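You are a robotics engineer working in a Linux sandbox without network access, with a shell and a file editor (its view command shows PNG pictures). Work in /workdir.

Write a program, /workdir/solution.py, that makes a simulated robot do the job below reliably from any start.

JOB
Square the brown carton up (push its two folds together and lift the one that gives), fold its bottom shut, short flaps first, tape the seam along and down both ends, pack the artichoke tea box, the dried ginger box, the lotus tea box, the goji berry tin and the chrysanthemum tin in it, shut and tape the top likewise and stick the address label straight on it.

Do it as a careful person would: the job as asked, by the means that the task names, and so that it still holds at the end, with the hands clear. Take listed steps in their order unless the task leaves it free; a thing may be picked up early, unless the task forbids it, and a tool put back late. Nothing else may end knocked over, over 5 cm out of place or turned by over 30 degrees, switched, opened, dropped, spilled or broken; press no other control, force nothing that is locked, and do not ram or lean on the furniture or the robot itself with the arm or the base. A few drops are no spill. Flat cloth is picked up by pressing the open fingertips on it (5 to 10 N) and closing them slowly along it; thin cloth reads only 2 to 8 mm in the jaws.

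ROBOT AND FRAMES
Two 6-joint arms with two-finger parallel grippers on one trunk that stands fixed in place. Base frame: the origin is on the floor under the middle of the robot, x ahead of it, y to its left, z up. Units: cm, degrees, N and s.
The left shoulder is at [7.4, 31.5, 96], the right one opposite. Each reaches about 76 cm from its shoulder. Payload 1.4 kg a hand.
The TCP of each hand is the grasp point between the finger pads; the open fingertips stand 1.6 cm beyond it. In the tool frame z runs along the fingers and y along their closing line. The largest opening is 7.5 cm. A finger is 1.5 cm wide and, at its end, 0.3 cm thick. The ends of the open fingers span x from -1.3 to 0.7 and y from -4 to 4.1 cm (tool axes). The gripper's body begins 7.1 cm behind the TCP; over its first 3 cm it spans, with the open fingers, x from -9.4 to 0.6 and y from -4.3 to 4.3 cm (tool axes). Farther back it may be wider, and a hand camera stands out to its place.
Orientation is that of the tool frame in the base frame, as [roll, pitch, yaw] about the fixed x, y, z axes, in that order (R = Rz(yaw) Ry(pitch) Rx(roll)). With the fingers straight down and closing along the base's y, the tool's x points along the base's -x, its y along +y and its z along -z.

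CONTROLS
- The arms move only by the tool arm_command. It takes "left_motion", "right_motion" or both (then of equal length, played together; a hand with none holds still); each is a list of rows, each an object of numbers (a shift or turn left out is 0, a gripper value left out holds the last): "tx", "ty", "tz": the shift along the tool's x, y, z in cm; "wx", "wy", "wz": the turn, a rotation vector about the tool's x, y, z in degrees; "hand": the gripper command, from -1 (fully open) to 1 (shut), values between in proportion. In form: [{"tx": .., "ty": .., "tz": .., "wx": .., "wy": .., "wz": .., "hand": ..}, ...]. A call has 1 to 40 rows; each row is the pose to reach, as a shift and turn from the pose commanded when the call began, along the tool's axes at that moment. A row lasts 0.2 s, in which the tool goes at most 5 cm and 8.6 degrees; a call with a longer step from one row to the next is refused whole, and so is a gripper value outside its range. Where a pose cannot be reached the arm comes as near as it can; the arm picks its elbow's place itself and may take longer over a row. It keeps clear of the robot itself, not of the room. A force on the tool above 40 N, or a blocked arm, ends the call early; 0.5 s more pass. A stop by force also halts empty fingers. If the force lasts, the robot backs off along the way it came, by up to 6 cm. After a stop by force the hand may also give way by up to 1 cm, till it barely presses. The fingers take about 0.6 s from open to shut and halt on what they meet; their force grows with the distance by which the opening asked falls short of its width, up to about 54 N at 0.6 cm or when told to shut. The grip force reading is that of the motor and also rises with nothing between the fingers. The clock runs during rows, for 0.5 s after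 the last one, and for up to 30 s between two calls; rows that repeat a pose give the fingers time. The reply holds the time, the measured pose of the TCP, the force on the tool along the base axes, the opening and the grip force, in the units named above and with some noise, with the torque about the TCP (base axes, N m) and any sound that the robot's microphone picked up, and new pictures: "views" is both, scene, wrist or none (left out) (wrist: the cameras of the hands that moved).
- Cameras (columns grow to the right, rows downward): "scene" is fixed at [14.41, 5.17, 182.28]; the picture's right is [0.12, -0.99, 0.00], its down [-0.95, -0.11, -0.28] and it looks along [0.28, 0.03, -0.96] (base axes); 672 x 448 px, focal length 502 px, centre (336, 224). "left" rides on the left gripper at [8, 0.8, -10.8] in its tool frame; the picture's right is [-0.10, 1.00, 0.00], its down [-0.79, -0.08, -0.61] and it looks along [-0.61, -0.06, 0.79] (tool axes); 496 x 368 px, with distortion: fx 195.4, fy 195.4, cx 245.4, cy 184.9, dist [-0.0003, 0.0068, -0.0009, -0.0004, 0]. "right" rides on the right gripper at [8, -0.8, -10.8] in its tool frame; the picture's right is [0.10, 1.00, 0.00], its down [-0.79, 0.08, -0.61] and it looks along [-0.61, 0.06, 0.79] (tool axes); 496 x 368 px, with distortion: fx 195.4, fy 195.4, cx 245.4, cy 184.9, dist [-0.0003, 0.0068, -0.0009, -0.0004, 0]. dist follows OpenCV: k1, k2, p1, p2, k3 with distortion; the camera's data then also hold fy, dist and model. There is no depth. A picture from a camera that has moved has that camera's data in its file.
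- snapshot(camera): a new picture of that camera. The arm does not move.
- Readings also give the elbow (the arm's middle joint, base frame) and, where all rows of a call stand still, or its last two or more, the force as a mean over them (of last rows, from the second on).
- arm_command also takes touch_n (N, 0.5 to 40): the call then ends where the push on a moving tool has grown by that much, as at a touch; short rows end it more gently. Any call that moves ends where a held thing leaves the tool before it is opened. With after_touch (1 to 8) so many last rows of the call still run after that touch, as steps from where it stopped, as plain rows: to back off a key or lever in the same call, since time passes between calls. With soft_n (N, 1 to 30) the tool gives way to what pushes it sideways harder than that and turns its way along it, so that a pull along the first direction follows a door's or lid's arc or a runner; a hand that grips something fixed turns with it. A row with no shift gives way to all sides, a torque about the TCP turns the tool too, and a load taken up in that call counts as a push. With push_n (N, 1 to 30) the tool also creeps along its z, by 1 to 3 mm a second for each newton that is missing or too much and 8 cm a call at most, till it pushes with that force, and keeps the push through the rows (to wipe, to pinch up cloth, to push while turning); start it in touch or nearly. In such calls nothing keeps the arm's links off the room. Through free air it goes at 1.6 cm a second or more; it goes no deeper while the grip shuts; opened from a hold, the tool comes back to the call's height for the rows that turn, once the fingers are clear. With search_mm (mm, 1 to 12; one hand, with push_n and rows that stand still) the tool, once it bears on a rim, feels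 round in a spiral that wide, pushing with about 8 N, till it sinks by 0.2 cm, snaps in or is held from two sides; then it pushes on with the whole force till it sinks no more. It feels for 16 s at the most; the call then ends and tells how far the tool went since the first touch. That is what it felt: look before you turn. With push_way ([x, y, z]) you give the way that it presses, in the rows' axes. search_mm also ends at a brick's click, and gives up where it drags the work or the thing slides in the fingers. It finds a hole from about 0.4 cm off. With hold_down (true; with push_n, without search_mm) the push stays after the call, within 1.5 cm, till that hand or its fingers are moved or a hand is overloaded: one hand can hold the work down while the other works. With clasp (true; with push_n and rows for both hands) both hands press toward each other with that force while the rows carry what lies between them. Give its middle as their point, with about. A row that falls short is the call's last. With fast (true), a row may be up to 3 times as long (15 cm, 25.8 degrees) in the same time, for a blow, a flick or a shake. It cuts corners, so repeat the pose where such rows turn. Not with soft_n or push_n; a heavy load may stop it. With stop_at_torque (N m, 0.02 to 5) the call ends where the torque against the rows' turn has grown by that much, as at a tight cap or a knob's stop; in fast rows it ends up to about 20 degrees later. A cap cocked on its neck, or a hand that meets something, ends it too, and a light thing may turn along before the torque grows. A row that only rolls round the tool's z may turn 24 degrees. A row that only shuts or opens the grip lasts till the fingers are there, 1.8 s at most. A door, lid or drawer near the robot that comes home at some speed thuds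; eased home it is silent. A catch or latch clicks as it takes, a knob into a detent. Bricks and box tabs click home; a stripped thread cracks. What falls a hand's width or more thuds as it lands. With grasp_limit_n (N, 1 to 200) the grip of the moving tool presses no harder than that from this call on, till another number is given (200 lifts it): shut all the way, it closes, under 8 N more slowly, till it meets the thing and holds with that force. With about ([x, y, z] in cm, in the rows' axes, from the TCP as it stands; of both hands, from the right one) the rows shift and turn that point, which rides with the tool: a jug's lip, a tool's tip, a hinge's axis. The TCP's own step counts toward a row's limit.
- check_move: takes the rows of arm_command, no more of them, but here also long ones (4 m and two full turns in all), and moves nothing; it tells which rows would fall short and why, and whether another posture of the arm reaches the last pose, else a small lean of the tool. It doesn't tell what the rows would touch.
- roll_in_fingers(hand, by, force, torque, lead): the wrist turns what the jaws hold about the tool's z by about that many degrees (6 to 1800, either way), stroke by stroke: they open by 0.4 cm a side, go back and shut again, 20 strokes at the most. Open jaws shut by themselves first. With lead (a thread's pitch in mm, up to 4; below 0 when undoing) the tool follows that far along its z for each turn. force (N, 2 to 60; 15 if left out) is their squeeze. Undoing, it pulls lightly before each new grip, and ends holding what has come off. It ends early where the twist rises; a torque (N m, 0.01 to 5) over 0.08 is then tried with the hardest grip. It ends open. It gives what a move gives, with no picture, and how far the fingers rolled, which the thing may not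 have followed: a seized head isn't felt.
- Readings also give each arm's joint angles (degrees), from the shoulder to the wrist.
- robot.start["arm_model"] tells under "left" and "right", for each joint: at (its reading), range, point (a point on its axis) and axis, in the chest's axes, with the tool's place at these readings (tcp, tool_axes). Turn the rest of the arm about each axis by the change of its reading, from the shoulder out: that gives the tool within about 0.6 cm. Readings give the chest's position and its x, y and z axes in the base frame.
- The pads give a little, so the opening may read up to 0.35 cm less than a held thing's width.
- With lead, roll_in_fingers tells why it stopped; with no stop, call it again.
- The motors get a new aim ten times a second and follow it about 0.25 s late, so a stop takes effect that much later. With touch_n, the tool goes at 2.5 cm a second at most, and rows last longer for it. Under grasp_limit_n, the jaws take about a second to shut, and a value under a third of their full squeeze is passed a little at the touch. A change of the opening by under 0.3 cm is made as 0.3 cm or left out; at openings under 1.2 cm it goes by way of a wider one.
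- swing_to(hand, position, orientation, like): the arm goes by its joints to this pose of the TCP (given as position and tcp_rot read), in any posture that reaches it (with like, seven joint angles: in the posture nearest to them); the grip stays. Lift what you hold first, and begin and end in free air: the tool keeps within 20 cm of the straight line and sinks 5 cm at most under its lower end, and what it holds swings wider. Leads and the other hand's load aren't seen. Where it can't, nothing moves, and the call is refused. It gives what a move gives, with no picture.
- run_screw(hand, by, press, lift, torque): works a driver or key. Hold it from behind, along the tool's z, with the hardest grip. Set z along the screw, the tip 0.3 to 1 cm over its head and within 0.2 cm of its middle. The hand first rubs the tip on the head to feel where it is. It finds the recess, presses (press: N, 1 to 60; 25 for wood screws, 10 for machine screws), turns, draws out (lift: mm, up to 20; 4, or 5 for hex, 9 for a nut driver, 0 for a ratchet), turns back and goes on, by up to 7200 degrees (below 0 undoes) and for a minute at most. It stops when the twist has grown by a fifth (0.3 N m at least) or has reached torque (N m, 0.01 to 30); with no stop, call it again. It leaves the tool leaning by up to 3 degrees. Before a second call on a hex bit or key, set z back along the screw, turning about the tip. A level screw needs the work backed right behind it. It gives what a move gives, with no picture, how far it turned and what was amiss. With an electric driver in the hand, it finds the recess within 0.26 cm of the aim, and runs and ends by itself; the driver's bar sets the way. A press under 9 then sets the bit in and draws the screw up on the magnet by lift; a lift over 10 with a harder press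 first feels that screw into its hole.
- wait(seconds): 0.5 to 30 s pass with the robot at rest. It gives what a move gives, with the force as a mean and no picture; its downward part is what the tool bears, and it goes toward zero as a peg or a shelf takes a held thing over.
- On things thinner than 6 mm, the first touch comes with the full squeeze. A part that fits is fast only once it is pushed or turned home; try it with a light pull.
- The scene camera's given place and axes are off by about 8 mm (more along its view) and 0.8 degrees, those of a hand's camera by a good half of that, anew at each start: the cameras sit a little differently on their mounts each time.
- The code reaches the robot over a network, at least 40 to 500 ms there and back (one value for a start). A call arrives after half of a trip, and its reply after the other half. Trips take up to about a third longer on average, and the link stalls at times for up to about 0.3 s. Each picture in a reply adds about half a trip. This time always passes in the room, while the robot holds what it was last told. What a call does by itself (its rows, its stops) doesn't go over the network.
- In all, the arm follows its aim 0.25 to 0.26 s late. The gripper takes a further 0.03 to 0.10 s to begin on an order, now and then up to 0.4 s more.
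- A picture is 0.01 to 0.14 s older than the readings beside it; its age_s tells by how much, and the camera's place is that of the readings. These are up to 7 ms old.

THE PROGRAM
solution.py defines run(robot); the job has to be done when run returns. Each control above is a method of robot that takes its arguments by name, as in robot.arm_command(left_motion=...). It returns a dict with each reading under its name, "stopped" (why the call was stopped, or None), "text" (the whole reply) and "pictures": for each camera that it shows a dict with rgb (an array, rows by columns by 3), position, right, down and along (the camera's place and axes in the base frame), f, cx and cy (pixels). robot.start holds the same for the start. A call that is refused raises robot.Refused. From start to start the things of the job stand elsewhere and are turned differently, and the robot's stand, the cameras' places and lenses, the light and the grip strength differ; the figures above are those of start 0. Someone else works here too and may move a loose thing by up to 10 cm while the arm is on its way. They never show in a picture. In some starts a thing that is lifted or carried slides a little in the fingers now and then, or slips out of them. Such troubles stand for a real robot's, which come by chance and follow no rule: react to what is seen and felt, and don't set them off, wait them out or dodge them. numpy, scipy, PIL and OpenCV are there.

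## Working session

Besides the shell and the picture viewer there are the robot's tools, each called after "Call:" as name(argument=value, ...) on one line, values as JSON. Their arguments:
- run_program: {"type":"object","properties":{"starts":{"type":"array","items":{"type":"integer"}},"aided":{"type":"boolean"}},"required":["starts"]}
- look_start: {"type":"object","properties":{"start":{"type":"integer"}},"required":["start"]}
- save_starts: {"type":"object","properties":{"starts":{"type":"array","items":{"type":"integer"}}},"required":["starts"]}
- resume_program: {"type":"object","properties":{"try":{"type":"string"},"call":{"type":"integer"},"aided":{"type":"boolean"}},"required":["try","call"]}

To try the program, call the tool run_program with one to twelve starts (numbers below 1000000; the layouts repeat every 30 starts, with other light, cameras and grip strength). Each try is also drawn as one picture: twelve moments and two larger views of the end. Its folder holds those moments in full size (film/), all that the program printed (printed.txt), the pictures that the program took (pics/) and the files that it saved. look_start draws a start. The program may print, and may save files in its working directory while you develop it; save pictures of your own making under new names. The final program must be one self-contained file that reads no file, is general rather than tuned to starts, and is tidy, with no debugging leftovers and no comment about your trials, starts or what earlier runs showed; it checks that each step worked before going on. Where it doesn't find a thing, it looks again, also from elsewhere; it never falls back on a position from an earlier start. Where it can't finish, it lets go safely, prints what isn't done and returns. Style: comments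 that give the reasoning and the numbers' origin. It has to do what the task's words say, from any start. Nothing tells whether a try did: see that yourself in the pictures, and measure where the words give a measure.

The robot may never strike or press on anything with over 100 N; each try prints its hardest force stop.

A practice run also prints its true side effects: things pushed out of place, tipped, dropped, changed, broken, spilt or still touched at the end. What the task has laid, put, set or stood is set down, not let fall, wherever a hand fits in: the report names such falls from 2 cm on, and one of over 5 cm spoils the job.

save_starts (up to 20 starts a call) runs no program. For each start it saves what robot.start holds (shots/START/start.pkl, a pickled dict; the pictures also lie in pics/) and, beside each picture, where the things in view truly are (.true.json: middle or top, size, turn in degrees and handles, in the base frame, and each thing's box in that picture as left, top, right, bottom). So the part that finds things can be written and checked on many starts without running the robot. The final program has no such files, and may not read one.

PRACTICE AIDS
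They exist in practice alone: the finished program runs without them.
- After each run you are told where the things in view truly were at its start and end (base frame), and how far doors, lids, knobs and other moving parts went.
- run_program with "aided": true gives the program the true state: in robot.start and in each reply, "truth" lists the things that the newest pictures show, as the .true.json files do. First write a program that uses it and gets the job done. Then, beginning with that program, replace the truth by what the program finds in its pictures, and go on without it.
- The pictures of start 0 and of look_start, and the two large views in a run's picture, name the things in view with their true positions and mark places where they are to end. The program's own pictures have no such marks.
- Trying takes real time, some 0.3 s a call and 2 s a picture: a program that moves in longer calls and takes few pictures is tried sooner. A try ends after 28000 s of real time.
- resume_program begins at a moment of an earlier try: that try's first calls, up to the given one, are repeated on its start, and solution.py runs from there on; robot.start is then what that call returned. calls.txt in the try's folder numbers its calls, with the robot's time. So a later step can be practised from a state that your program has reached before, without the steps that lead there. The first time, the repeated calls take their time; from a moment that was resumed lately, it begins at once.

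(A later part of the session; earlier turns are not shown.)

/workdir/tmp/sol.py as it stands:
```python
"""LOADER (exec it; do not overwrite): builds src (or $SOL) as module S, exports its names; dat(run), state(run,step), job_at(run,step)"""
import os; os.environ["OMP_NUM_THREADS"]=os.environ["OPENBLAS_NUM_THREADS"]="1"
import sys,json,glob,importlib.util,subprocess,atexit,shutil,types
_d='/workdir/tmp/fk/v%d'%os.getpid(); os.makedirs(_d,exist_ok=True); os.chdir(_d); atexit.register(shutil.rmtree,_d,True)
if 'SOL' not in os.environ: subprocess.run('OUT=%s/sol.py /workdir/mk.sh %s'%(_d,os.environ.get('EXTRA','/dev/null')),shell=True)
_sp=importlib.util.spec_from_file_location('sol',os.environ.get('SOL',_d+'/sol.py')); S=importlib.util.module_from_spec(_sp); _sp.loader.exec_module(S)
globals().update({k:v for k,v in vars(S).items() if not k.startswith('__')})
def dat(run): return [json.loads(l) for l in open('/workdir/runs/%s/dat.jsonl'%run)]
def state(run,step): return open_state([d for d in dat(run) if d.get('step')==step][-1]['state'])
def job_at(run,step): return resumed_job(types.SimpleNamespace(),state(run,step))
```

```bash
cd /workdir; wc -l src/*.py; cat src/e_fit.py
```

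```text
     5 src/a_doc.py
   114 src/a_geom.py
   115 src/b_arm.py
   234 src/c_move.py
   170 src/d_things.py
   412 src/e_fit.py
   188 src/e_see.py
    66 src/e_truth.py
   203 src/f_poses.py
   907 src/g_job.py
    57 src/z_dev.py
    13 src/z_run.py
  2484 total


# ---------------------------------------------------------------- finding things, and the arms' own errors

CAMERAS = ('scene', *SIDES)
GOODS_COLOURS = dict(zip(GOODS, ('green', 'orange', 'pink', 'red', 'yellow')))
SHAPES = {
    'table': [Part(prism(TABLE_OUTLINE, -2.9, 0), Pose(), 'wood'), Part(cuboid(16, 18, 6), Pose([51, -14, 3]), None)],  # with the ornament on it
    'instruction board': [Part(cuboid(*BOARD), BOARD_LEAN, 'white')],
    'tape gun': [Part(cylinder(3.8, -0.05, 0.05), Pose([-10.55, 5.85, 2.45]), 'red'), Part(cylinder(5.33, -2.4, 2.4), Pose([-10.55, 5.85, 0]), 'orange'),
                 Part(cuboid(12.9, 2, 2.85), Pose([-23, 3.1, 0]), 'red'), Part(cylinder(1.15, -0.05, 0.05), Pose(2.6 * Z), 'dark'),
                 Part(cuboid(6.8, 4.4, 4.8), Pose([-2.1, 0.9, 0]), None)],
    'label feeder': [Part(cuboid(*FEEDER), Pose(), 'dark')],
    'address label': [Part(cuboid(*LABEL), Pose(), 'white')],
    **{name: [Part(cuboid(*BOX) if size is BOX else cylinder(TIN[0] / 2, -2, 2), Pose(), GOODS_COLOURS[name])] for name, size in GOODS.items()}}
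# The pointed end of a finger, from its inner face, and the rest of the hand, which hides what lies behind it.
FINGER = [(1.55, 0.6, -0.55, 0.26), (-0.7, 0.6, -2.25, 0.67), (-3.2, 0.6, -4, 1.64)]  # sections: z, x of the front and the rear, thickness
FINGERS = [(sign, Solid(np.array([corner for z, front, rear, thick in piece for corner in ((front, 0, z), (rear, 0, z), (front, sign * thick, z))])))
           for sign in (1, -1) for piece in zip(FINGER, FINGER[1:])]
PALM, FINGER_ROOT = Part(cuboid(10.2, 11.5, 10.8), Pose([-4.3, 0, -11.7]), None), cuboid(10, 3, 3.4)


TINS = [name for name, size in GOODS.items() if size is TIN]
# Each thing's height over the table, and the turns to try in a search.
LOOSE = {'tape gun': (GUN_HALF, np.arange(-180, 180, 8)), 'address label': (LABEL_TOP - TABLE, np.arange(-84, 85, 12)),
         **{name: (BOARD_TOP - TABLE + 2, np.zeros(1) if name in TINS else np.arange(-90, 90, 15)) for name in GOODS}}
SLIDE = vec(0.3, 0.1, 0.3, 0.5, 0.9, 0.5)  # how a thing may sit in the fingers: their pads fix three of its six freedoms


def moved(pose, by):
    """A pose shifted (cm) and turned about its own origin (degrees)."""
    return Pose(pose.p + by[:3], turn(by[3:6]) @ pose.R)


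def on_table(shift, yaw, lift=0):
    """A doubt of a thing that stands on something."""
    return vec(shift, shift, lift, 0, 0, yaw)


def carton_doubt(shift, yaw, shear=0.5, flaps=0):
    return np.r_[on_table(shift, yaw), shear, np.broadcast_to(flaps, 4)]


class Eyes:
    """Fits the outlines of known shapes to the pictures. One Kalman filter estimates all at once: the things'
    places, how each camera sits on its mount, and what the joints' readings are off by. A hand's camera
    sees its own fingers, so it ties the true fingertips to the things."""

    def __init__(self, robot, arms, world):
        self.robot, self.arms, self.world = robot, arms, world
        self.casts = {}
        self.mount = {s: arms.read[s].inv() @ View(s, robot.start['pictures'][s]).read for s in SIDES}
        self.skew = {name: np.zeros(6) for name in CAMERAS}
        self.slots, self.cov = {}, np.zeros((0, 0))
        self.views, self.seen, self.postures, self.left_out = [], {}, {}, set()
        self.doubt('scene', (0.8, 0.8, 1.6, 0.8, 0.8, 0.8))
        for side in SIDES:
            self.doubt(side, (0.4, 0.4, 0.9, 0.5, 0.5, 0.5))
            self.doubt(side + ' arm', (1.5, 1.5, 1.8, 2.2, 2, 1.8))
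        # The fingers start wide open, which tells how far away the camera sits.
        self.fit([View(s, robot.start['pictures'][s]) for s in SIDES], (14, 6, 4))

    # ------------------------------------------------------------ what is estimated

    def doubt(self, name, sigma, anew=False):
        """Add to the uncertainty of something, or start it anew."""
        if name not in self.slots:
            self.slots[name] = len(self.cov) + np.arange(len(sigma))
            self.cov = np.pad(self.cov, (0, len(sigma)))
        slot = self.slots[name]
        if anew:
            self.settle(slot)
        self.cov[slot, slot] += np.square(sigma)

    def settle(self, slot):
        self.cov[slot], self.cov[:, slot] = 0, 0

    def nudge(self, name, by):
        if name in CAMERAS:
            self.skew[name] = self.skew[name] + by
        elif name.endswith(' arm'):
            self.arms.fault[name[:-4]] = self.arms.fault[name[:-4]] + by
        elif name == 'carton':  # as any thing, and then its shear and its upper flaps
            carton = self.world.carton
            carton.place = moved(carton.place, by)
            floor, carton.shear = carton.floor, carton.shear + by[6]
            carton.place = floor @ Pose(-WIDE / 2 * cos(carton.shear) * Y)
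            for wall, angle in zip(OUT, by[7:]):
                carton.flaps['upper', wall] += angle * (carton.flaps['upper', wall] != 90)  # a shut one stays shut
        elif name in self.world.holder:
            self.world.places[name] = moved(Pose(), by) @ self.world.places[name]
        elif name in self.world.places:
            self.world.places[name] = moved(self.world.places[name], by)

    def parts(self, name):
        world = self.world
        if name == 'carton':
            plates = world.carton.as_seen() if world.carton else {}
            return [Part(cuboid(*2 * plate.half), plate.pose, 'card', name) for key, plate in plates.items() if key not in self.left_out]
        if name in SIDES:
            place, half = self.arms.pose(name), self.arms.width(name) / 2
            shapes = [Part(solid, Pose(sign * half * Y), 'finger') for sign, solid in FINGERS] + [PALM]
            shapes += [Part(FINGER_ROOT, Pose([-4.3, sign * (half + 1.5), -4.8]), None) for sign in (1, -1)]
        else:
            place, shapes = self.place(name), SHAPES[name]
        return [Part(part.solid, place @ part.pose, part.material, name) for part in shapes]

    def camera(self, view):
        nominal = view.read if view.name == 'scene' else self.arms.pose(view.name) @ self.mount[view.name]
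        return nominal @ moved(Pose(), self.skew[view.name])

    def everything(self, view):
        """Only a hand's own camera is near enough to make out its fingers."""
        return [part for name in ['carton', *self.world.places] + [view.name] * (view.name in SIDES) for part in self.parts(name)]

    # ------------------------------------------------------------ fitting

    def take(self, *cameras):
        arms, self.views = self.arms, []
        for name in cameras:
            reply = self.robot.snapshot(camera=name)
            trace(self.arms, 'snapshot', reply); dump(pic=name, n=DEV['n'], tag='', expect=expected(self.world))  #D
            view = View(name, reply['pictures'][name])
            if name in SIDES:  # the arm may have crept since its last reading
                arms.read[name] = view.read @ self.mount[name].inv()
            if name not in self.casts:
                self.casts[name] = view.colour_cast()
            view.cast = self.casts[name]
            self.hide_arms(view)
            self.views.append(view)
        return self.views

    def hide_arms(self, view):
        arms, camera = self.arms, self.camera(view)
        balls = np.vstack([arms.chain[s].body(arms.chain[s].solve([arms.pose(s)]), hand_balls(arms.width(s)))[0] for s in SIDES if s != view.name])
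        view.hide(camera, balls, [part for s in SIDES for part in self.parts(s)])

    def rates(self, view):
        """How fast each part moves past the camera with each number of the filter, as a twist about the base's origin."""
        def frames(name):
            owners = {name, name[:-4], *(held for held, side in self.world.holder.items() if name == side + ' arm')}
            return [self.camera(view)] + [part.pose for owner in present if owner in owners for part in self.parts(owner)], owners

        parts = self.everything(view)
        present, rates = list(dict.fromkeys(part.owner for part in parts)), np.zeros((len(parts), 6, len(self.cov)))
        for name, slot in self.slots.items():
            before, owners = frames(name)
            for k in np.flatnonzero(self.cov[slot, slot]):
                step = 0.01 * np.eye(len(slot))[k]
                self.nudge(name, step)
                after, _ = frames(name)
                self.nudge(name, -step)
                spins = np.array([b.R @ a.R.T for a, b in zip(before, after)])[:, [2, 0, 1], [1, 2, 0]]
                twists = np.c_[[b.p - a.p for a, b in zip(before, after)] - np.cross(spins, [a.p for a in before]), spins] / 0.01
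                rates[[part.owner in owners for part in parts], :, slot[k]] = twists[1:]
                rates[:, :, slot[k]] -= twists[0]
        return rates

    def measure(self, view, rates, reach):
        """For each point of the outlines: how it moves with the filter's numbers, the edges near it, and how much it counts."""
        self.hide_arms(view)
        parts = self.everything(view)
        outline = Outline(view, self.camera(view), parts)
        lever = np.c_[outline.outward, np.cross(outline.points, outline.outward)] * outline.scale[:, None]
        noise = np.hypot(0.7, 0.1 * outline.scale)  # pixels: the picture's, and a millimetre of the shapes'
        worth = 1 / (2 + np.bincount(outline.part)[outline.part] / 12)  # the points of one part err alike
        owners = np.array([part.owner for part in parts])[outline.part]
        return (np.einsum('ni,nij->nj', lever, rates[outline.part]), *outline.match(view, reach), noise, worth, owners, outline.inner)

    def fit(self, views, reaches=(26, 9, 4)):
        """Each point takes the edge that suits best, first loosely and then ever more strictly."""
        rates, total = [self.rates(view) for view in views], np.zeros(len(self.cov))
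        for reach in reaches:
            slopes, offsets, strengths, noise, worth, owners, inner = map(
                np.concatenate, zip(*[self.measure(view, rate, reach) for view, rate in zip(views, rates)]))
            spread = np.minimum(((slopes @ self.cov) * slopes).sum(1), (reach / 2.2) ** 2)
            step = np.zeros(len(total))
            for loose in (1, 1, 0.6, 0.35, 0.2, 0.1, 0.05, 0, 0):
                variance = noise ** 2 + loose * spread
                chances = strengths * np.exp(-(offsets - (slopes @ step)[:, None]) ** 2 / (3 * variance[:, None]))
                shares = chances / (0.12 + chances.sum(1, keepdims=True)) * (worth / variance)[:, None]
                gain = np.linalg.solve(np.eye(len(total)) + self.cov @ (slopes.T * shares.sum(1) @ slopes), self.cov)
                step = gain @ (slopes.T @ ((shares * offsets).sum(1) + shares.sum(1) * (slopes @ total))) - total
            total += step
            for name, slot in self.slots.items():
                self.nudge(name, step[slot])
        self.cov = (gain + gain.T) / 2
        found, counts = np.minimum(chances.max(1) / 0.35, 1), np.where(inner, 0.3, 1)
        self.seen = {name: (found @ (counts * (owners == name)), counts[owners == name].sum()) for name in set(owners)}

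    def fit_all(self, views, reach=26):
        """The scene camera goes first: it errs least, and brings the hands' cameras within reach of the right edges."""
        self.fit([view for view in views if view.name == 'scene'] or views, (reach, 5))
        self.fit(views, (max(reach, 14), 8, 4))

    def quality(self, name):
        """The share of a thing's outline that the last fit found, marked down where little of it is in view."""
        found, points = self.seen.get(name, (0, 0))
        return found / (points + 4)

    def evidence(self):
        """An outline in the right place is found to about 0.72 of its length, and one in a wrong place to about 0.38."""
        return sum(found - 0.55 * points for found, points in self.seen.values())

    def search(self, views, name, shifts, changes):
        """Move a thing to where its material lies within its outline and not beyond. Tries each change at each shift."""
        anchor, best = self.parts(name)[0].pose.p, (-np.inf, None)
        for change in changes:
            self.nudge(name, change)
            parts = self.parts(name)
            ways = shifts + (anchor - parts[0].pose.p) * (name != 'carton' and name not in self.world.holder)
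            scores = np.zeros(len(ways))
            for view in views:
                camera = self.camera(view)
                outline = Outline(view, camera, parts, everywhere=True)
                outer = np.flatnonzero(~outline.inner)
                stride = len(outer) // 50 + 1
                outer = outer[::stride]
                for material in set(outline.material[outer]):
                    pick = outer[outline.material[outer] == material]
                    within, beyond = (view.project(camera, ways[:, None] + outline.points[pick] + gap * outline.outward[pick]) for gap in (-0.8, 0.8))
                    clear = view.inside(within) & view.inside(beyond) & view.free(within) & view.free(beyond)
                    scores += stride * ((sample(view.map(material), within) ** 2 - sample(view.map(material), beyond) ** 2 - 0.2) * clear).sum(1)
            self.nudge(name, -change)
            if scores.max() > best[0]:
                best = scores.max(), change + np.pad(ways[scores.argmax()], (0, len(change) - 3))
        self.nudge(name, best[1])

    def sweep(self, views, name, angles, within=200):
        """Search the table for a thing, wherever its material shows and no other thing accounts for that."""
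        part = self.parts(name)[0]
        others = [other for other in self.everything(views[0]) if other.owner not in (name, 'label feeder', 'carton') and other.material != 'wood']
        points = self.world.places['table'] @ (grid(32, 54) + [30, -52, part.pose.p[2] - TABLE])
        shows = np.zeros(len(points), bool)
        for view in views:
            camera = self.camera(view)
            pixels = view.project(camera, points)
            like = sample(view.map(part.material), pixels.reshape(65, -1, 2))
            shows |= ((cv2.dilate(like, np.ones((3, 3))).ravel() > 0.7) & view.inside(pixels) & view.free(pixels)
                      & np.isinf(entries(others, camera.p, points).min(1)))
        for block in self.world.room(without=(name, 'label feeder')):
            shows &= block.gap(np.c_[points, np.full(len(points), 2)][:, None]) > (0 if part.material == 'orange' else -4)
        shifts, size = points[shows] - part.pose.p, len(self.slots[name])
        self.search(views, name, np.vstack([0 * X, shifts[np.linalg.norm(shifts, axis=1) < within]]), turns(angles, size))
        self.search(views, name, grid(1.5, 1.5, 0.5), turns((-6, -3, 0, 3, 6), size))

    def save(self):
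        return copy.deepcopy((self.world.carton, self.world.places, self.skew, self.arms.fault, self.slots, self.cov, self.seen))

    def restore(self, state):
        self.world.carton, self.world.places, self.skew, self.arms.fault, self.slots, self.cov, self.seen = copy.deepcopy(state)

    # ------------------------------------------------------------ looking

    def survey(self):
        """Find everything: the big things from above, which sets the hands' cameras right, and then the small
        ones in all pictures, since the arms hide some from above. Gives the names of those not found."""
        world, views = self.world, self.take(*CAMERAS)
        world.carton, world.places = None, {'table': spot(28, 50, 0)}
        self.doubt('table', on_table(2, 1.5), anew=True)
        self.search(views[:1], 'table', grid(16, 16), turns((0,)))
        middle = world.places['table'] @ Pose([25, -52, 0])
        world.places['instruction board'] = middle @ Pose(13 * X)
        self.doubt('instruction board', on_table(1.5, 4), anew=True)
        self.search(views[:1], 'instruction board', grid(12, 12), turns(range(-16, 17, 4)))
        world.carton = Carton(middle @ Pose(-9 * X))
        self.doubt('carton', carton_doubt(1.5, 5), anew=True)
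        self.sweep(views[:1], 'carton', range(-48, 49, 6))
        self.fit(views[:1])
        self.fit(views[1:])
        for name, (height, _) in LOOSE.items():
            world.places[name] = middle + height * Z
            self.find(views, name)
        self.fit(views, (12, 6, 4))
        return [name for name in ('table', 'carton', *LOOSE) if not self.sure(name)]

    def find(self, views, name, within=200):
        place = self.world.places[name]
        self.doubt(name, on_table(1.2, 8 * (name not in TINS)), anew=True)
        self.sweep(views, name, LOOSE[name][1] - (wrap(yaw_of(self.world.places[name]), 180) if name == 'address label' else 0), within)
        if name in GOODS and within < 200 and place.gap(self.world.places[name])[0] > 3:  # it may be off the cutting board now
            self.doubt(name, on_table(0, 0, 0.4))
        if name == 'address label' and abs(self.world.places[name].p[2] - LABEL_TOP) < 1:
            self.world.places['label feeder'] = self.world.places[name] @ FEEDER_PLACE
            self.doubt('label feeder', on_table(1.2, 5), anew=True)

    def sure(self, name):
        """Well matched, and by edges that fix its turn (the gun's round roll alone does not)."""
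        yaw = self.slots[name][5]
        return self.quality(name) > (0.5 if name == 'carton' else 0.42) and self.cov[yaw, yaw] < (5 if name in GOODS else 2) ** 2

    def place(self, name):
        place, holder = self.world.places[name], self.world.holder.get(name)
        return self.arms.pose(holder) @ place if holder else place

    def look(self, name, views, enough, searches, guesses=()):
        """Fit everything from where it is believed to be, first to the nearest edges and then to farther ones too, and
        again after each guess. Unless the thing then matches well enough, also after each search. Keep the best."""
        for side in SIDES:  # the joints' errors change with the posture, by up to 0.6 degrees
            posture = np.array(self.arms.reply[side + '_joint angles'])
            self.doubt(side + ' arm', np.full(6, min(0.6, 0.1 + norm(posture - self.postures.get(side, posture)) / 150)))
            self.postures[side] = posture
        before, results = self.save(), []
        for change, reach in [(None, 6), (None, 26)] + [(change, 14) for change in (*guesses, *searches)]:
            if change in searches and self.quality(name) > enough:
                break
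            self.restore(before)
            if change:
                change(views)
            self.fit_all(views, reach)
            handicap = 0.035 * self.seen.get(name, (0, 0))[1] * bool(change)  # things mostly stay where they are
            results.append((self.evidence() - handicap, len(results), self.save()))
            self.restore(max(results)[2])
        DEV['second'] = '%d/%d' % (max(results)[1], len(results))  #D

    def accept(self, name, before):
        """A fit that failed would mislead the next one."""
        if not self.sure(name):
            DEV['second'] += ' NO q%.2f %s ' % (self.quality(name), off_truth(self.world.carton) if name == 'carton' else '')  #D
            self.restore(before)
            self.seen = {}
        return self.sure(name)

    def look_at(self, name, *cameras, within=15):
        """Someone may have moved it by 10 cm."""
        self.doubt(name, on_table(0.7, 5 * (name not in TINS)))
        before = self.save()
        self.look(name, self.take(*cameras), 0.86, [lambda views: self.find(views, name, within)])
        return self.accept(name, before)

    def look_at_held(self, name, was):
        """In the last pictures. Too little of it shows for a free fit, so that is only for a thing that has clearly slid."""
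        views = [view for view in self.views if view.name in ('scene', self.world.holder[name])]
        slides = np.array([(x, 0, z, 0, angle, 0) for x in range(-3, 4) for z in (-1, 0, 1) for angle in range(-24, 25, 8)], float)
        self.world.places[name] = was
        for sigma in (SLIDE, 2.5 * SLIDE):
            self.doubt(name, sigma, anew=True)
            before = self.save()
            self.look(name, views, 0.5, [lambda views: self.search(views, name, np.zeros((1, 3)), slides)])
            if was.gap(self.world.places[name])[1] < 2:
                break
        return self.accept(name, before)

    def look_at_carton(self, others=(), scan=(), within=11):
        """others: the other states that it may be in. scan: the flaps that may stand at any angle."""
        def suppose(state, views, search=False):
            self.world.carton = state.copy()
            self.doubt('carton', carton_doubt(1, 4, 0.5 if state.shut else 3, 4), anew=True)
            if search:
                self.search(views, 'carton', grid(within, within), turns(range(-48, 49, 6), 11))
                self.search(views, 'carton', grid(1.5, 1.5, 0.5), turns((-4, -2, 0, 2, 4), 11))

        carton, guesses, before, views = self.world.carton.copy(), [], self.save(), self.take(*CAMERAS)
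        if scan:
            sprung = carton.copy()
            sprung.set_flaps(SPRUNG, *[wall for wall in ('near', 'far') if wall in scan and carton.flaps['upper', wall] > 72])
            guesses = [functools.partial(self.scan_flaps, scan)] + [functools.partial(suppose, sprung)] * (sprung.flaps != carton.flaps)
        suppose(carton, views)
        self.look('carton', views, 0.62, [functools.partial(suppose, state, search=True) for state in (carton, *others)], guesses)
        best = self.world.carton.copy()
        if self.quality('carton') < 0.62 or best.place.gap(carton.place)[0] > 3:  # it has parallel edges some 2 cm apart, and the fit may have caught the wrong ones
            suppose(best, views)
            self.look('carton', views, 0.68, [functools.partial(suppose, best.copy(place=best.place @ Pose(2.2 * out))) for out in OUT.values()])
        self.settle(self.slots['carton'][7:])  # the hands will move the flaps
        return self.accept('carton', before)

    def scan_flaps(self, walls, views):
        """Fit the carton without these flaps, and then try each at every angle."""
        def score(wall, angle):
            flaps['upper', wall], total = angle, 0
            for view in views:
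                outline = Outline(view, self.camera(view), self.parts('carton'))
                offsets, strengths = outline.match(view, 6)
                total += (np.minimum((strengths * np.exp(-(offsets / 3.5) ** 2)).max(1) / 0.35, 1) - 0.5) @ np.where(outline.inner, 0.3, 1)
            return total

        self.world.carton.set_flaps(0, *walls)
        self.left_out = {('upper', wall) for wall in walls}
        self.fit_all(views, 14)
        flaps = self.world.carton.flaps
        for wall in walls:
            self.left_out.discard(('upper', wall))
            flaps['upper', wall] = max(range(-14, 91, 8), key=functools.partial(score, wall))
        self.settle(self.slots['carton'][7:])
        self.doubt('carton', carton_doubt(0.3, 1, 0, 4))

    def values(self, image_of, points, normal):
        """A row for each of the last pictures: its values at points on a surface, or NaN where it does not show them well."""
        rows = []
        for view in self.views:
            camera = self.camera(view)
            pixels, rays = view.project(camera, points), camera.p - points
            shown = (view.inside(pixels) & view.free(pixels) & (rays @ normal > 0.25 * np.linalg.norm(rays, axis=1))
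                     & (entries(self.everything(view), camera.p, points + 0.3 * normal).min(1) > 1))
            rows.append(np.where(shown, sample(image_of(view), pixels[None])[0], np.nan))
        return np.array(rows)

    def shows(self, material, points, normal):
        return np.fmax.reduce(self.values(lambda view: view.map(material), points, normal))

    def tint(self, points, aside, normal):
        """How much redder points are than the card on either side of them."""
        here, *beside = (self.values(lambda view: view.chroma[..., 0], points + k * aside, normal) for k in (0, 1, -1))
        return np.fmax.reduce(here - (np.fmin(*beside) + np.fmax(*beside)) / 2)


def grid(span_x, span_y, step=1.0):
    return np.array([(x, y, 0) for x in np.arange(-span_x, span_x + 0.01, step) for y in np.arange(-span_y, span_y + 0.01, step)])


def turns(angles, size=6):
    return np.outer(angles, np.eye(size)[5])
```

```bash
cd /workdir; sed -n 1,330p src/g_job.py
```

```text
# ---------------------------------------------------------------- the job

REST = dict(left=Pose([27, 36, 102], tool(-35, 25)), right=Pose([27, -36, 102], tool(35, 25)))
LOOKOUTS = [REST] + [dict(left=Pose([x, y, z], tool(-yaw, pitch)), right=Pose([x, -y, z], tool(yaw, pitch)))
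                     for x, y, z, yaw, pitch in ((27, 47, 99, 35, 15), (38, 26, 103, 10, 28))]
SHUT = dict(left=0, right=0)
ATTEMPTS = 5


class Job:
    """Each step starts from what was last seen, so that it can be taken up again after a mishap."""

    def __init__(self, robot):
        self.world = World()
        self.arms = Arms(robot, self.world.obstacles)
        self.eyes = Eyes(robot, self.arms, self.world)
        self.homes = {}  # where each thing was picked up
        self.packed, self.label_grip, self.site = [], None, None
        self.maybe = []  # the other states that the carton may be in if a step goes wrong
        self.flaps_held = self.taped = False

    @property
    def carton(self):
        return self.world.carton

    def steps(self):
        return [('finding the things', self.survey),
                ('squaring the carton', self.square),
                ('standing it bottom up', self.stand_bottom_up),
                ('folding the bottom shut', self.fold_shut),
                ('taping the bottom', self.tape),
                ('laying it on its side', self.lay_down),
                ('standing it upright', self.stand_upright),
                *[('packing', self.pack_next)] * len(GOODS),
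                ('folding the top shut', self.fold_shut),
                ('taping the top', self.tape),
                ('sticking the label on', self.stick_label),
                ('smoothing the label', self.smooth_label)]

    def attempt(self, step):
        for tries in range(ATTEMPTS):
            try:
                if tries:
                    self.let_go(keep=['address label'])  # it would cling to the fingers
                    self.take_stock()
                step()
                self.maybe = []
                return
            except Trouble as trouble:
                note('TROUBLE', trouble); film(self, always=True)  #D
                if tries == ATTEMPTS - 1:
                    raise

    # ------------------------------------------------------------ looking

    def survey(self):
        for poses in LOOKOUTS:
            self.arms.travel(SHUT, **poses)
            before = self.eyes.save()
            missing = self.eyes.survey()
            note('missing', missing)  #D
            if not missing:
                for name in ('carton', *LOOSE): show_look(self, name)  #D
                return
            self.eyes.restore(before)
        raise Trouble('cannot find the ' + ', '.join(missing))

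    def take_stock(self):
        if self.carton:
            for poses in LOOKOUTS:
                self.arms.travel(SHUT, **poses)
                found = self.eyes.look_at_carton(others=self.maybe, scan=() if self.carton.lying or self.taped else OUT, within=18)
                show_look(self, 'carton')  #D
                if found:
                    return
            raise Trouble('cannot find the carton')

    def see(self, **doubts):
        found = self.eyes.look_at_carton(**doubts)
        show_look(self, 'carton')  #D
        if not found:
            raise Trouble('the carton is not as expected')

    def approach(self, opening=None, scan=(), **goals):
        """Go to poses near the carton and look at it from there."""
        place = self.carton.place
        self.arms.travel(opening, **goals)
        self.see(scan=scan)
        far, round_ = place.gap(self.carton.place)
        if far > 3 or round_ > 12:
            raise Trouble('the carton has moved')

    def reach_for(self, name, side, opening, choose_way):
        """Bring the open fingers round a thing, again if it has been moved meanwhile.
        The way there, in the thing's axes, starts where the hand looks at it and ends in the grip. Gives the grip."""
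        arms = self.arms
        for _ in range(5):
            *lead, grip = choose_way()
            arms.travel({side: opening}, **{side: self.world.places[name] @ lead[0]})
            if self.shift_of(name, side, grip) < 2:
                place = self.world.places[name]
                arms.try_move(**{side: [place @ pose for pose in (*lead[1:], grip)]}, speed=7, rest=1)
                show(self, 'round', name)  #D
                # Between the fingers it may hardly show; then the grip will tell.
                if arms.tip(side)[2] < (place @ grip @ TIP)[2] + 1.5 and not self.shift_of(name, side, grip) > 1.5:
                    return grip
                arms.try_move(**{side: [place @ pose for pose in lead[::-1]]}, speed=10)
            self.seek(name)
        raise Trouble('the %s does not stay in place' % name)

    def shift_of(self, name, side, grip):
        """How far a thing is from where it was last seen, with 6 degrees as 1 cm; NaN if it does not show."""
        before = self.world.places[name]
        found = self.eyes.look_at(name, 'scene', side)
        show_look(self, name)  #D
        far, round_ = (before @ grip).gap(self.world.places[name] @ grip)
        return max(far, round_ / 6) if found else math.nan

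    def seek(self, name):
        """A good may also have fallen into the carton."""
        for poses in LOOKOUTS + [dict(left=self.carton.rim @ packing(slot, OVER_FLAPS)) for slot in SLOTS['box'][:2] if name in GOODS]:
            self.arms.travel(**poses)
            found = self.eyes.look_at(name, *CAMERAS, within=100)
            show_look(self, name)  #D
            if found and self.in_carton(name):
                raise Trouble('the %s has fallen into the carton' % name)
            if found:
                return
        raise Trouble('cannot find the ' + name)

    def viewpoint(self, side, point, normal):
        """A comfortable pose from which a hand's camera looks squarely at a point, past its fingers."""
        arms, mount = self.arms, self.eyes.mount[side]
        poses, merits = [], []
        for _ in range(500):
            way = unit(normal + 0.5 * Z + arms.dice.normal(0, 0.4, 3))
            eye = point + arms.dice.uniform(17, 28) * way
            R = tool(heading(point - eye) + arms.dice.uniform(-45, 45), arms.dice.uniform(0, 55), arms.dice.uniform(-15, 15))
            pose = Pose(eye - R @ mount.p, R)
            across, down, ahead = (pose @ mount).inv() @ point
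            if abs(across) < 0.9 * ahead and -0.65 * ahead < down < 0.5 * abs(across) - 0.2 * ahead:
                poses.append(pose)
                merits.append(way @ normal - pose.gap(arms.goal[side])[0] / 150)
        eases = arms.ease(side, poses, self.world.obstacles(), hand_balls(arms.width(side)))
        return poses[int(np.argmax(np.minimum(eases, 4) + merits))]

    # ------------------------------------------------------------ holding and letting go

    def hold(self, name, side, grip, balls):
        place, home = self.world.places[name], self.homes.get(name)
        if not home or home.gap(place)[0] > 3:
            self.homes[name] = place
        self.world.places[name], self.world.holder[name] = grip.inv(), side
        self.eyes.doubt(name, SLIDE, anew=True)
        self.arms.held[side] = np.c_[grip.inv() @ balls[:, :3], balls[:, 3]]

    def release(self, name, place):
        side = self.world.holder.pop(name)
        self.world.places[name] = place
        self.eyes.doubt(name, on_table(1, 8 * (name not in TINS)), anew=True)
        self.arms.load[side], self.arms.held[side] = None, np.zeros((0, 4))

    def check_held(self, name):
        if self.arms.width(self.world.holder[name]) < GRIPPED[name] - 1:
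            self.release(name, self.homes[name])
            raise Trouble('the %s has slipped out' % name)

    def put_back(self, name):
        arms, side = self.arms, self.world.holder[name]
        home = self.homes[name] @ self.world.places[name].inv()
        arms.travel(**{side: home + 8 * Z})
        arms.try_move(**{side: [home + 2.5 * Z, home]}, speed=7)
        self.release(name, self.homes[name])
        arms.try_move(**{side: home}, speed=4)
        arms.grip(side, min(GRIPPED[name] + 2.6, 7.5), grasp_limit_n=200)
        arms.try_move(**{side: home + 9 * Z}, speed=12)
        self.eyes.look_at(name, 'scene', side)
        show_look(self, name)  #D

    def draw_back(self, side):
        """Out of touch: along the fingers and up, as far as there is room for that."""
        arms, pose = self.arms, self.arms.pose(side)
        if min(block.gap(arms.balls(side, pose)[0, 4:]) for block in self.world.obstacles()) < 2:
            backs = (0,) if side in self.world.holder.values() else (3.5, 0)
            ways = [[pose @ Pose(-back * Z) + rise * Z for rise in (0.5, up)] for up in (6, 3) for back in backs]
            eases = arms.ease(side, [way[-1] for way in ways], self.world.room(), arms.hand(side))
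            arms.try_move(**{side: ways[int(np.argmax(np.minimum(eases, 0.5)))]}, speed=8)

    def let_go(self, keep=()):
        """Draw both hands back from whatever they touch, and put back what they hold."""
        arms, holder = self.arms, self.world.holder
        self.flaps_held = False
        if self.carton and not self.taped:  # folded flaps spring back by two fifths, and the long ones hold the short ones down
            pinned = self.flap('near') > 36
            for wall in OUT:
                rest = SPRUNG if wall in ('near', 'far') else 90 if pinned else 66
                self.carton.set_flaps(min(self.flap(wall), rest), wall)
        for side in SIDES:
            if side not in holder.values() and 0.1 < arms.width(side) < 1:
                arms.try_move(**{side: arms.pose(side)}, opening={side: 2}, rest=2)
            self.draw_back(side)
        for name in sorted(set(holder) - set(keep)):
            self.check_held(name)
            self.put_back(name)
        arms.travel(SHUT, **REST)

    def give_up(self):
        for _ in range(3):
            with contextlib.suppress(Trouble):
                return self.let_go()

    # ------------------------------------------------------------ where to work

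    def ease(self, hands, shapes=(), hold=(), without=()):
        """How comfortable each of some plans is, in cm: the least gap between the room and the hands'
        poses, the carton's shapes or (on the table) the points in hold. hands: (side, balls, poses of each plan)."""
        blocks = self.world.room(without)
        eases = [self.arms.ease(side, [p for plan in plans for p in plan], blocks, balls).reshape(len(plans), -1).min(1)
                 for side, balls, plans in hands]
        if len(shapes):
            eases += [block.gap(np.array(shapes)) for block in blocks]
        if len(hold):
            eases.append(self.world.from_edge(np.array(hold)).min(1))
        return np.min(eases, axis=0)

    def best_place(self, ease, guess, spread=(3, 3, 5), pull=0.03):
        """A random search, ever finer, for a place that is comfortable (3 cm is plenty) and near the guess."""
        guess = best = vec(*guess.p[:2], yaw_of(guess))
        for scale, count in ((2, 100), (1, 40), (0.6, 30), (0.35, 30), (0.2, 20)):
            tries = np.vstack([best, best + self.arms.dice.normal(0, scale, (count, 3)) * spread])
            eases = np.minimum(ease([spot(*t) for t in tries]), 3)
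            pick = np.argmax(eases - pull * np.linalg.norm((tries - guess) * [1, 1, 0.4], axis=1))
            best = tries[pick]
        note('place', f1(best), 'ease %.1f' % eases[pick])  #D
        return spot(*best), eases[pick]

    def ease_at(self, places, hands, shape, hold=(), without=()):
        """The same for work whose poses, shape and footing are given in the axes of its place."""
        return self.ease([(side, balls, [[place @ p for p in poses] for place in places]) for side, balls, poses in hands],
                         [np.c_[place @ shape[:, :3], shape[:, 3]] for place in places],
                         [place @ np.array(hold) for place in places] if len(hold) else (), without)

    # ------------------------------------------------------------ squaring

    def ease_to_square(self, floors):
        return np.max([self.ease_to_push(floors, pitch) for pitch in (12, 26)], axis=0)

    def ease_to_push(self, floors, pitch):
        right = [at_right_fold(RIGHT_FOLD - Y * (shear == FLAT), shear, pitch=pitch) for shear in (FLAT, 20, 45, 90)]
        hands = [('left', hand_balls(0), [at_left_fold(LEFT_FOLD + Y)]), ('right', hand_balls(SPACER), right)]
        shape = Carton(Pose(-WIDE / 2 * Y)).points()
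        return self.ease_at(floors, hands, shape, [LEFT_FOLD - 2 * X, RIGHT_FOLD - 2 * X])

    def ease_to_overbend(self, floors):
        edge = Pose((HIGH / 2 + FLAP) * X)
        hands = [('left', hand_balls(0), [at_left_fold(LEFT_FOLD + Y)]),
                 ('right', hand_balls(SPACER), [at_right_fold(RIGHT_FOLD, shear) for shear in (90, 135)]),
                 ('right', hand_balls(5), [edge @ lifting(0, 0, along, 30, HIGH + FLAP) for along in (4.3, 10.5)])]
        shape = np.vstack([Carton(Pose(-WIDE / 2 * cos(shear) * Y), shear=shear).points() for shear in (90, 135)])
        return self.ease_at(floors, hands, shape, [LEFT_FOLD - 4 * X, -LEFT_FOLD - 4 * X])

    def square(self):
        for force in (17, 22, 27):
            if self.carton.shear < 8:
                self.drag_into_place()
            if abs(self.carton.shear - 90) > 12:
                self.push_folds(force)
            if abs(self.carton.shear - 90) < 12:
                return
        raise Trouble('the carton does not stay square')

    def drag_into_place(self):
        """The hands need room beside both folds."""
        arms = self.arms
        goal, best = self.best_place(self.ease_to_square, self.carton.floor.toward(spot(41, -1, 0), 0.5))
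        for _ in range(4):
            floor = self.carton.floor
            if self.ease_to_square([floor])[0] > min(0.6 * best, best - 0.3, 1.5):
                return
            self.approach(SHUT, **{s: dragging(floor, s, 7) for s in SIDES})
            floor = self.carton.floor
            way = self.drag_way(floor, goal)
            arms.try_move(**{s: [dragging(floor, s, 2), dragging(floor, s, -0.6)] for s in SIDES}, speed=10)
            pressed = {s: [dragging(floor, s).pushing(-4.5 * Z)] for s in SIDES}
            for place in way:
                for s in SIDES:
                    pose = dragging(place, s)
                    slide = pose.p - pressed[s][-1].p
                    pressed[s].append(pose.pushing(2.4 * slide / max(norm(slide), 0.3) - 4.5 * Z))
            arms.try_move(**pressed, speed=8, spin=15)
            arms.move(**{s: [Pose(arms.pose(s).p, arms.goal[s].R) + up * Z for up in (0, 7)] for s in SIDES})
            self.carton.place = goal @ Pose(-WIDE / 2 * Y)
            self.see()

    def drag_way(self, start, goal):
        """Straight, or round a corner if the flat carton would brush something."""
        shape, ways = Carton(Pose(-WIDE / 2 * Y)).points(), []
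        for along_x, along_y, turned in ((0.5, 0.5, 0.5), (1, 0, 0), (1, 0, 1), (0, 1, 0), (0, 1, 1), (0, 0, 1)):
            via = Pose(start.p + (goal.p - start.p) * [along_x, along_y, 0], start.toward(goal, turned).R)
            ways.append([start.toward(via, 0.5), via, via.toward(goal, 0.5), goal])
        eases = [min(self.ease_at(way, [], shape).min(), 1.5) for way in ways]
        return ways[int(np.argmax(eases))]

    def push_folds(self, force):
        """Push the folds together and lift the right one; then bend the walls past square, as they spring back."""
        arms, floor, start = self.arms, self.carton.floor, self.carton.shear if self.carton.shear > 8 else FLAT
        pitch = max((12, 19, 26), key=lambda pitch: min(self.ease_to_push([floor], pitch)[0], 2))
        note('pitch', pitch, '%.1f' % self.ease_to_push([floor], pitch)[0])  #D

        def both(left, right, shear, push, down=0):
            return dict(left=floor @ at_left_fold(left, push, 2), right=floor @ at_right_fold(right, shear, push, down, pitch))

        def beside(left, right, *ups):
            return dict(left=[floor @ at_left_fold(left + Y + up * Z) for up in ups],
                        right=[floor @ at_right_fold(right - Y + up * Z, start, pitch=pitch) for up in ups])

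        def tips_at():
            return [floor.inv() @ arms.tip(side) for side in SIDES]

        def back_off():
            arms.move(**beside(left, right, 0.5, 7), speed=10)
            self.see(others=self.maybe)

        left, right = LEFT_FOLD, RIGHT_FOLD
        self.approach(dict(left=0, right=SPACER), **{s: poses[0] for s, poses in beside(left, right, 6).items()})
        floor = self.carton.floor
        self.maybe = [Carton(floor @ Pose(-WIDE / 2 * cos(shear) * Y), shear=shear) for shear in (FLAT, 15, 30, 50, 70, 90)]
        if start == FLAT:  # the folds are 3 mm thin, so the fingertips take their height from the table
```

```bash
cd /workdir; cat tmp/pv.py | head -60; cat tmp/rp.py | head -60
```

```text
"""pv.py RUN_startS:n ... : pictures by call number, side by side (scene cropped to the work place; env FULL)"""
import sys,json,glob,cv2,os,numpy as np
T=[];H=int(os.environ.get('H',380))
for a in sys.argv[1:]:
    run,ns=a.split(':')
    D=[json.loads(l) for l in open('/workdir/runs/%s/dat.jsonl'%run) if l.startswith('{"pic"')]
    F=[f for f in sorted(glob.glob('/workdir/runs/%s/pics/*.png'%run),key=lambda f:int(f.split('/')[-1].split('_')[0])) if not f.split('/')[-1].startswith('000_')]
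    P={d['n']:f for d,f in zip(D,F)}
    for n in ns.split(','):
        f=P[int(n)]; im=cv2.imread(f)
        if 'scene' in f and not os.environ.get('FULL'): im=im[90:400,170:540]
        elif 'scene' not in f: im=im[::-1,::-1]
        im=cv2.resize(im,(int(im.shape[1]*H/im.shape[0]),H),interpolation=cv2.INTER_CUBIC); cv2.putText(im,run[-2:]+':'+n,(5,20),0,.6,(255,255,0),2); T.append(im)
rows=[[]]
for im in T:
    if sum(i.shape[1] for i in rows[-1])+im.shape[1]>1560: rows.append([])
    rows[-1].append(im)
W=max(sum(i.shape[1] for i in r) for r in rows)
cv2.imwrite('/workdir/tmp/a.png',np.vstack([np.pad(np.hstack(r),((0,0),(0,W-sum(i.shape[1] for i in r)),(0,0))) for r in rows]))
"""replay: exec this after sol.py; job=replay(run,step,until) runs the job's code on the recorded replies until call number `until` is asked for"""
import glob,cv2
class Done(Exception): pass
class Replay:
    class Refused(Exception): pass
    def __init__(s,run,n,until):
        D=dat(run); s.R={d['n']:d for d in D if 'r' in d}; s.n=n; s.until=until
        F=[f for f in sorted(glob.glob('/workdir/runs/%s/pics/*.png'%run)) if not f.split('/')[-1].startswith('000_')]
        s.P={d['n']:f for d,f in zip([d for d in D if 'pic' in d],F)}
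    def pic(s,n):
        c=json.load(open(s.P[n][:-4]+'.json')); c=dict(c.get('camera',c)); c['rgb']=cv2.imread(s.P[n])[...,::-1].copy(); return c
    def __getattr__(s,control):
        def call(**k):
            if s.n+1>=s.until: raise Done()
            s.n+=1; d=s.R[s.n]
            while d['control']!=control or control=='snapshot' and not s.P[s.n].endswith(k['camera']+'.png'):
                if control=='snapshot' and d['control']!='snapshot': print('replay: out of step at',s.n)
                if d['control']!='snapshot' and control!='snapshot': break
                s.n+=1; d=s.R[s.n]
            DEV['n']=s.n-1
            r=dict(d['r'],text='\n'.join(d['extra'])); r.setdefault('stopped',None)
            if control=='snapshot': r['pictures']={k['camera']:s.pic(s.n)}
            return r
        return call
def replay(run,step,until,show=True):
    st=state(run,step); job=resumed_job(Replay(run,st['n'],until),st); S._LOG.seek(0); S._LOG.truncate()
    try:
        for name,f in job.steps()[step:]:
            job.attempt(f); job.arms.wait(.5)
    except Done: pass
    except Trouble as e: print('gave up',e)
    if show: print(open('log.txt').read())
    return job
def overlay(job,out='/workdir/tmp/a.png',only=None,scale=1.0):
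    e=job.eyes; T=[]
    for v in e.views:
        im=np.clip(v.rgb-6,0,255).astype(np.uint8)[...,::-1].copy(); parts=e.everything(v); o=Outline(v,e.camera(v),parts); off,st=o.match(v,4)
        for p,k,s_,of in zip(o.pixels,o.part,st,off):
            if only is None or parts[k].owner in only: cv2.circle(im,tuple(int(x) for x in p.round()),1,(0,255,0) if (s_*np.exp(-(of/2.5)**2)).max()>.2 else (255,0,255),-1)
        T.append(cv2.resize(im,(int(im.shape[1]*448/im.shape[0]),448)))
    cv2.imwrite(out,cv2.resize(np.hstack(T),None,fx=scale,fy=scale,interpolation=cv2.INTER_AREA))
```

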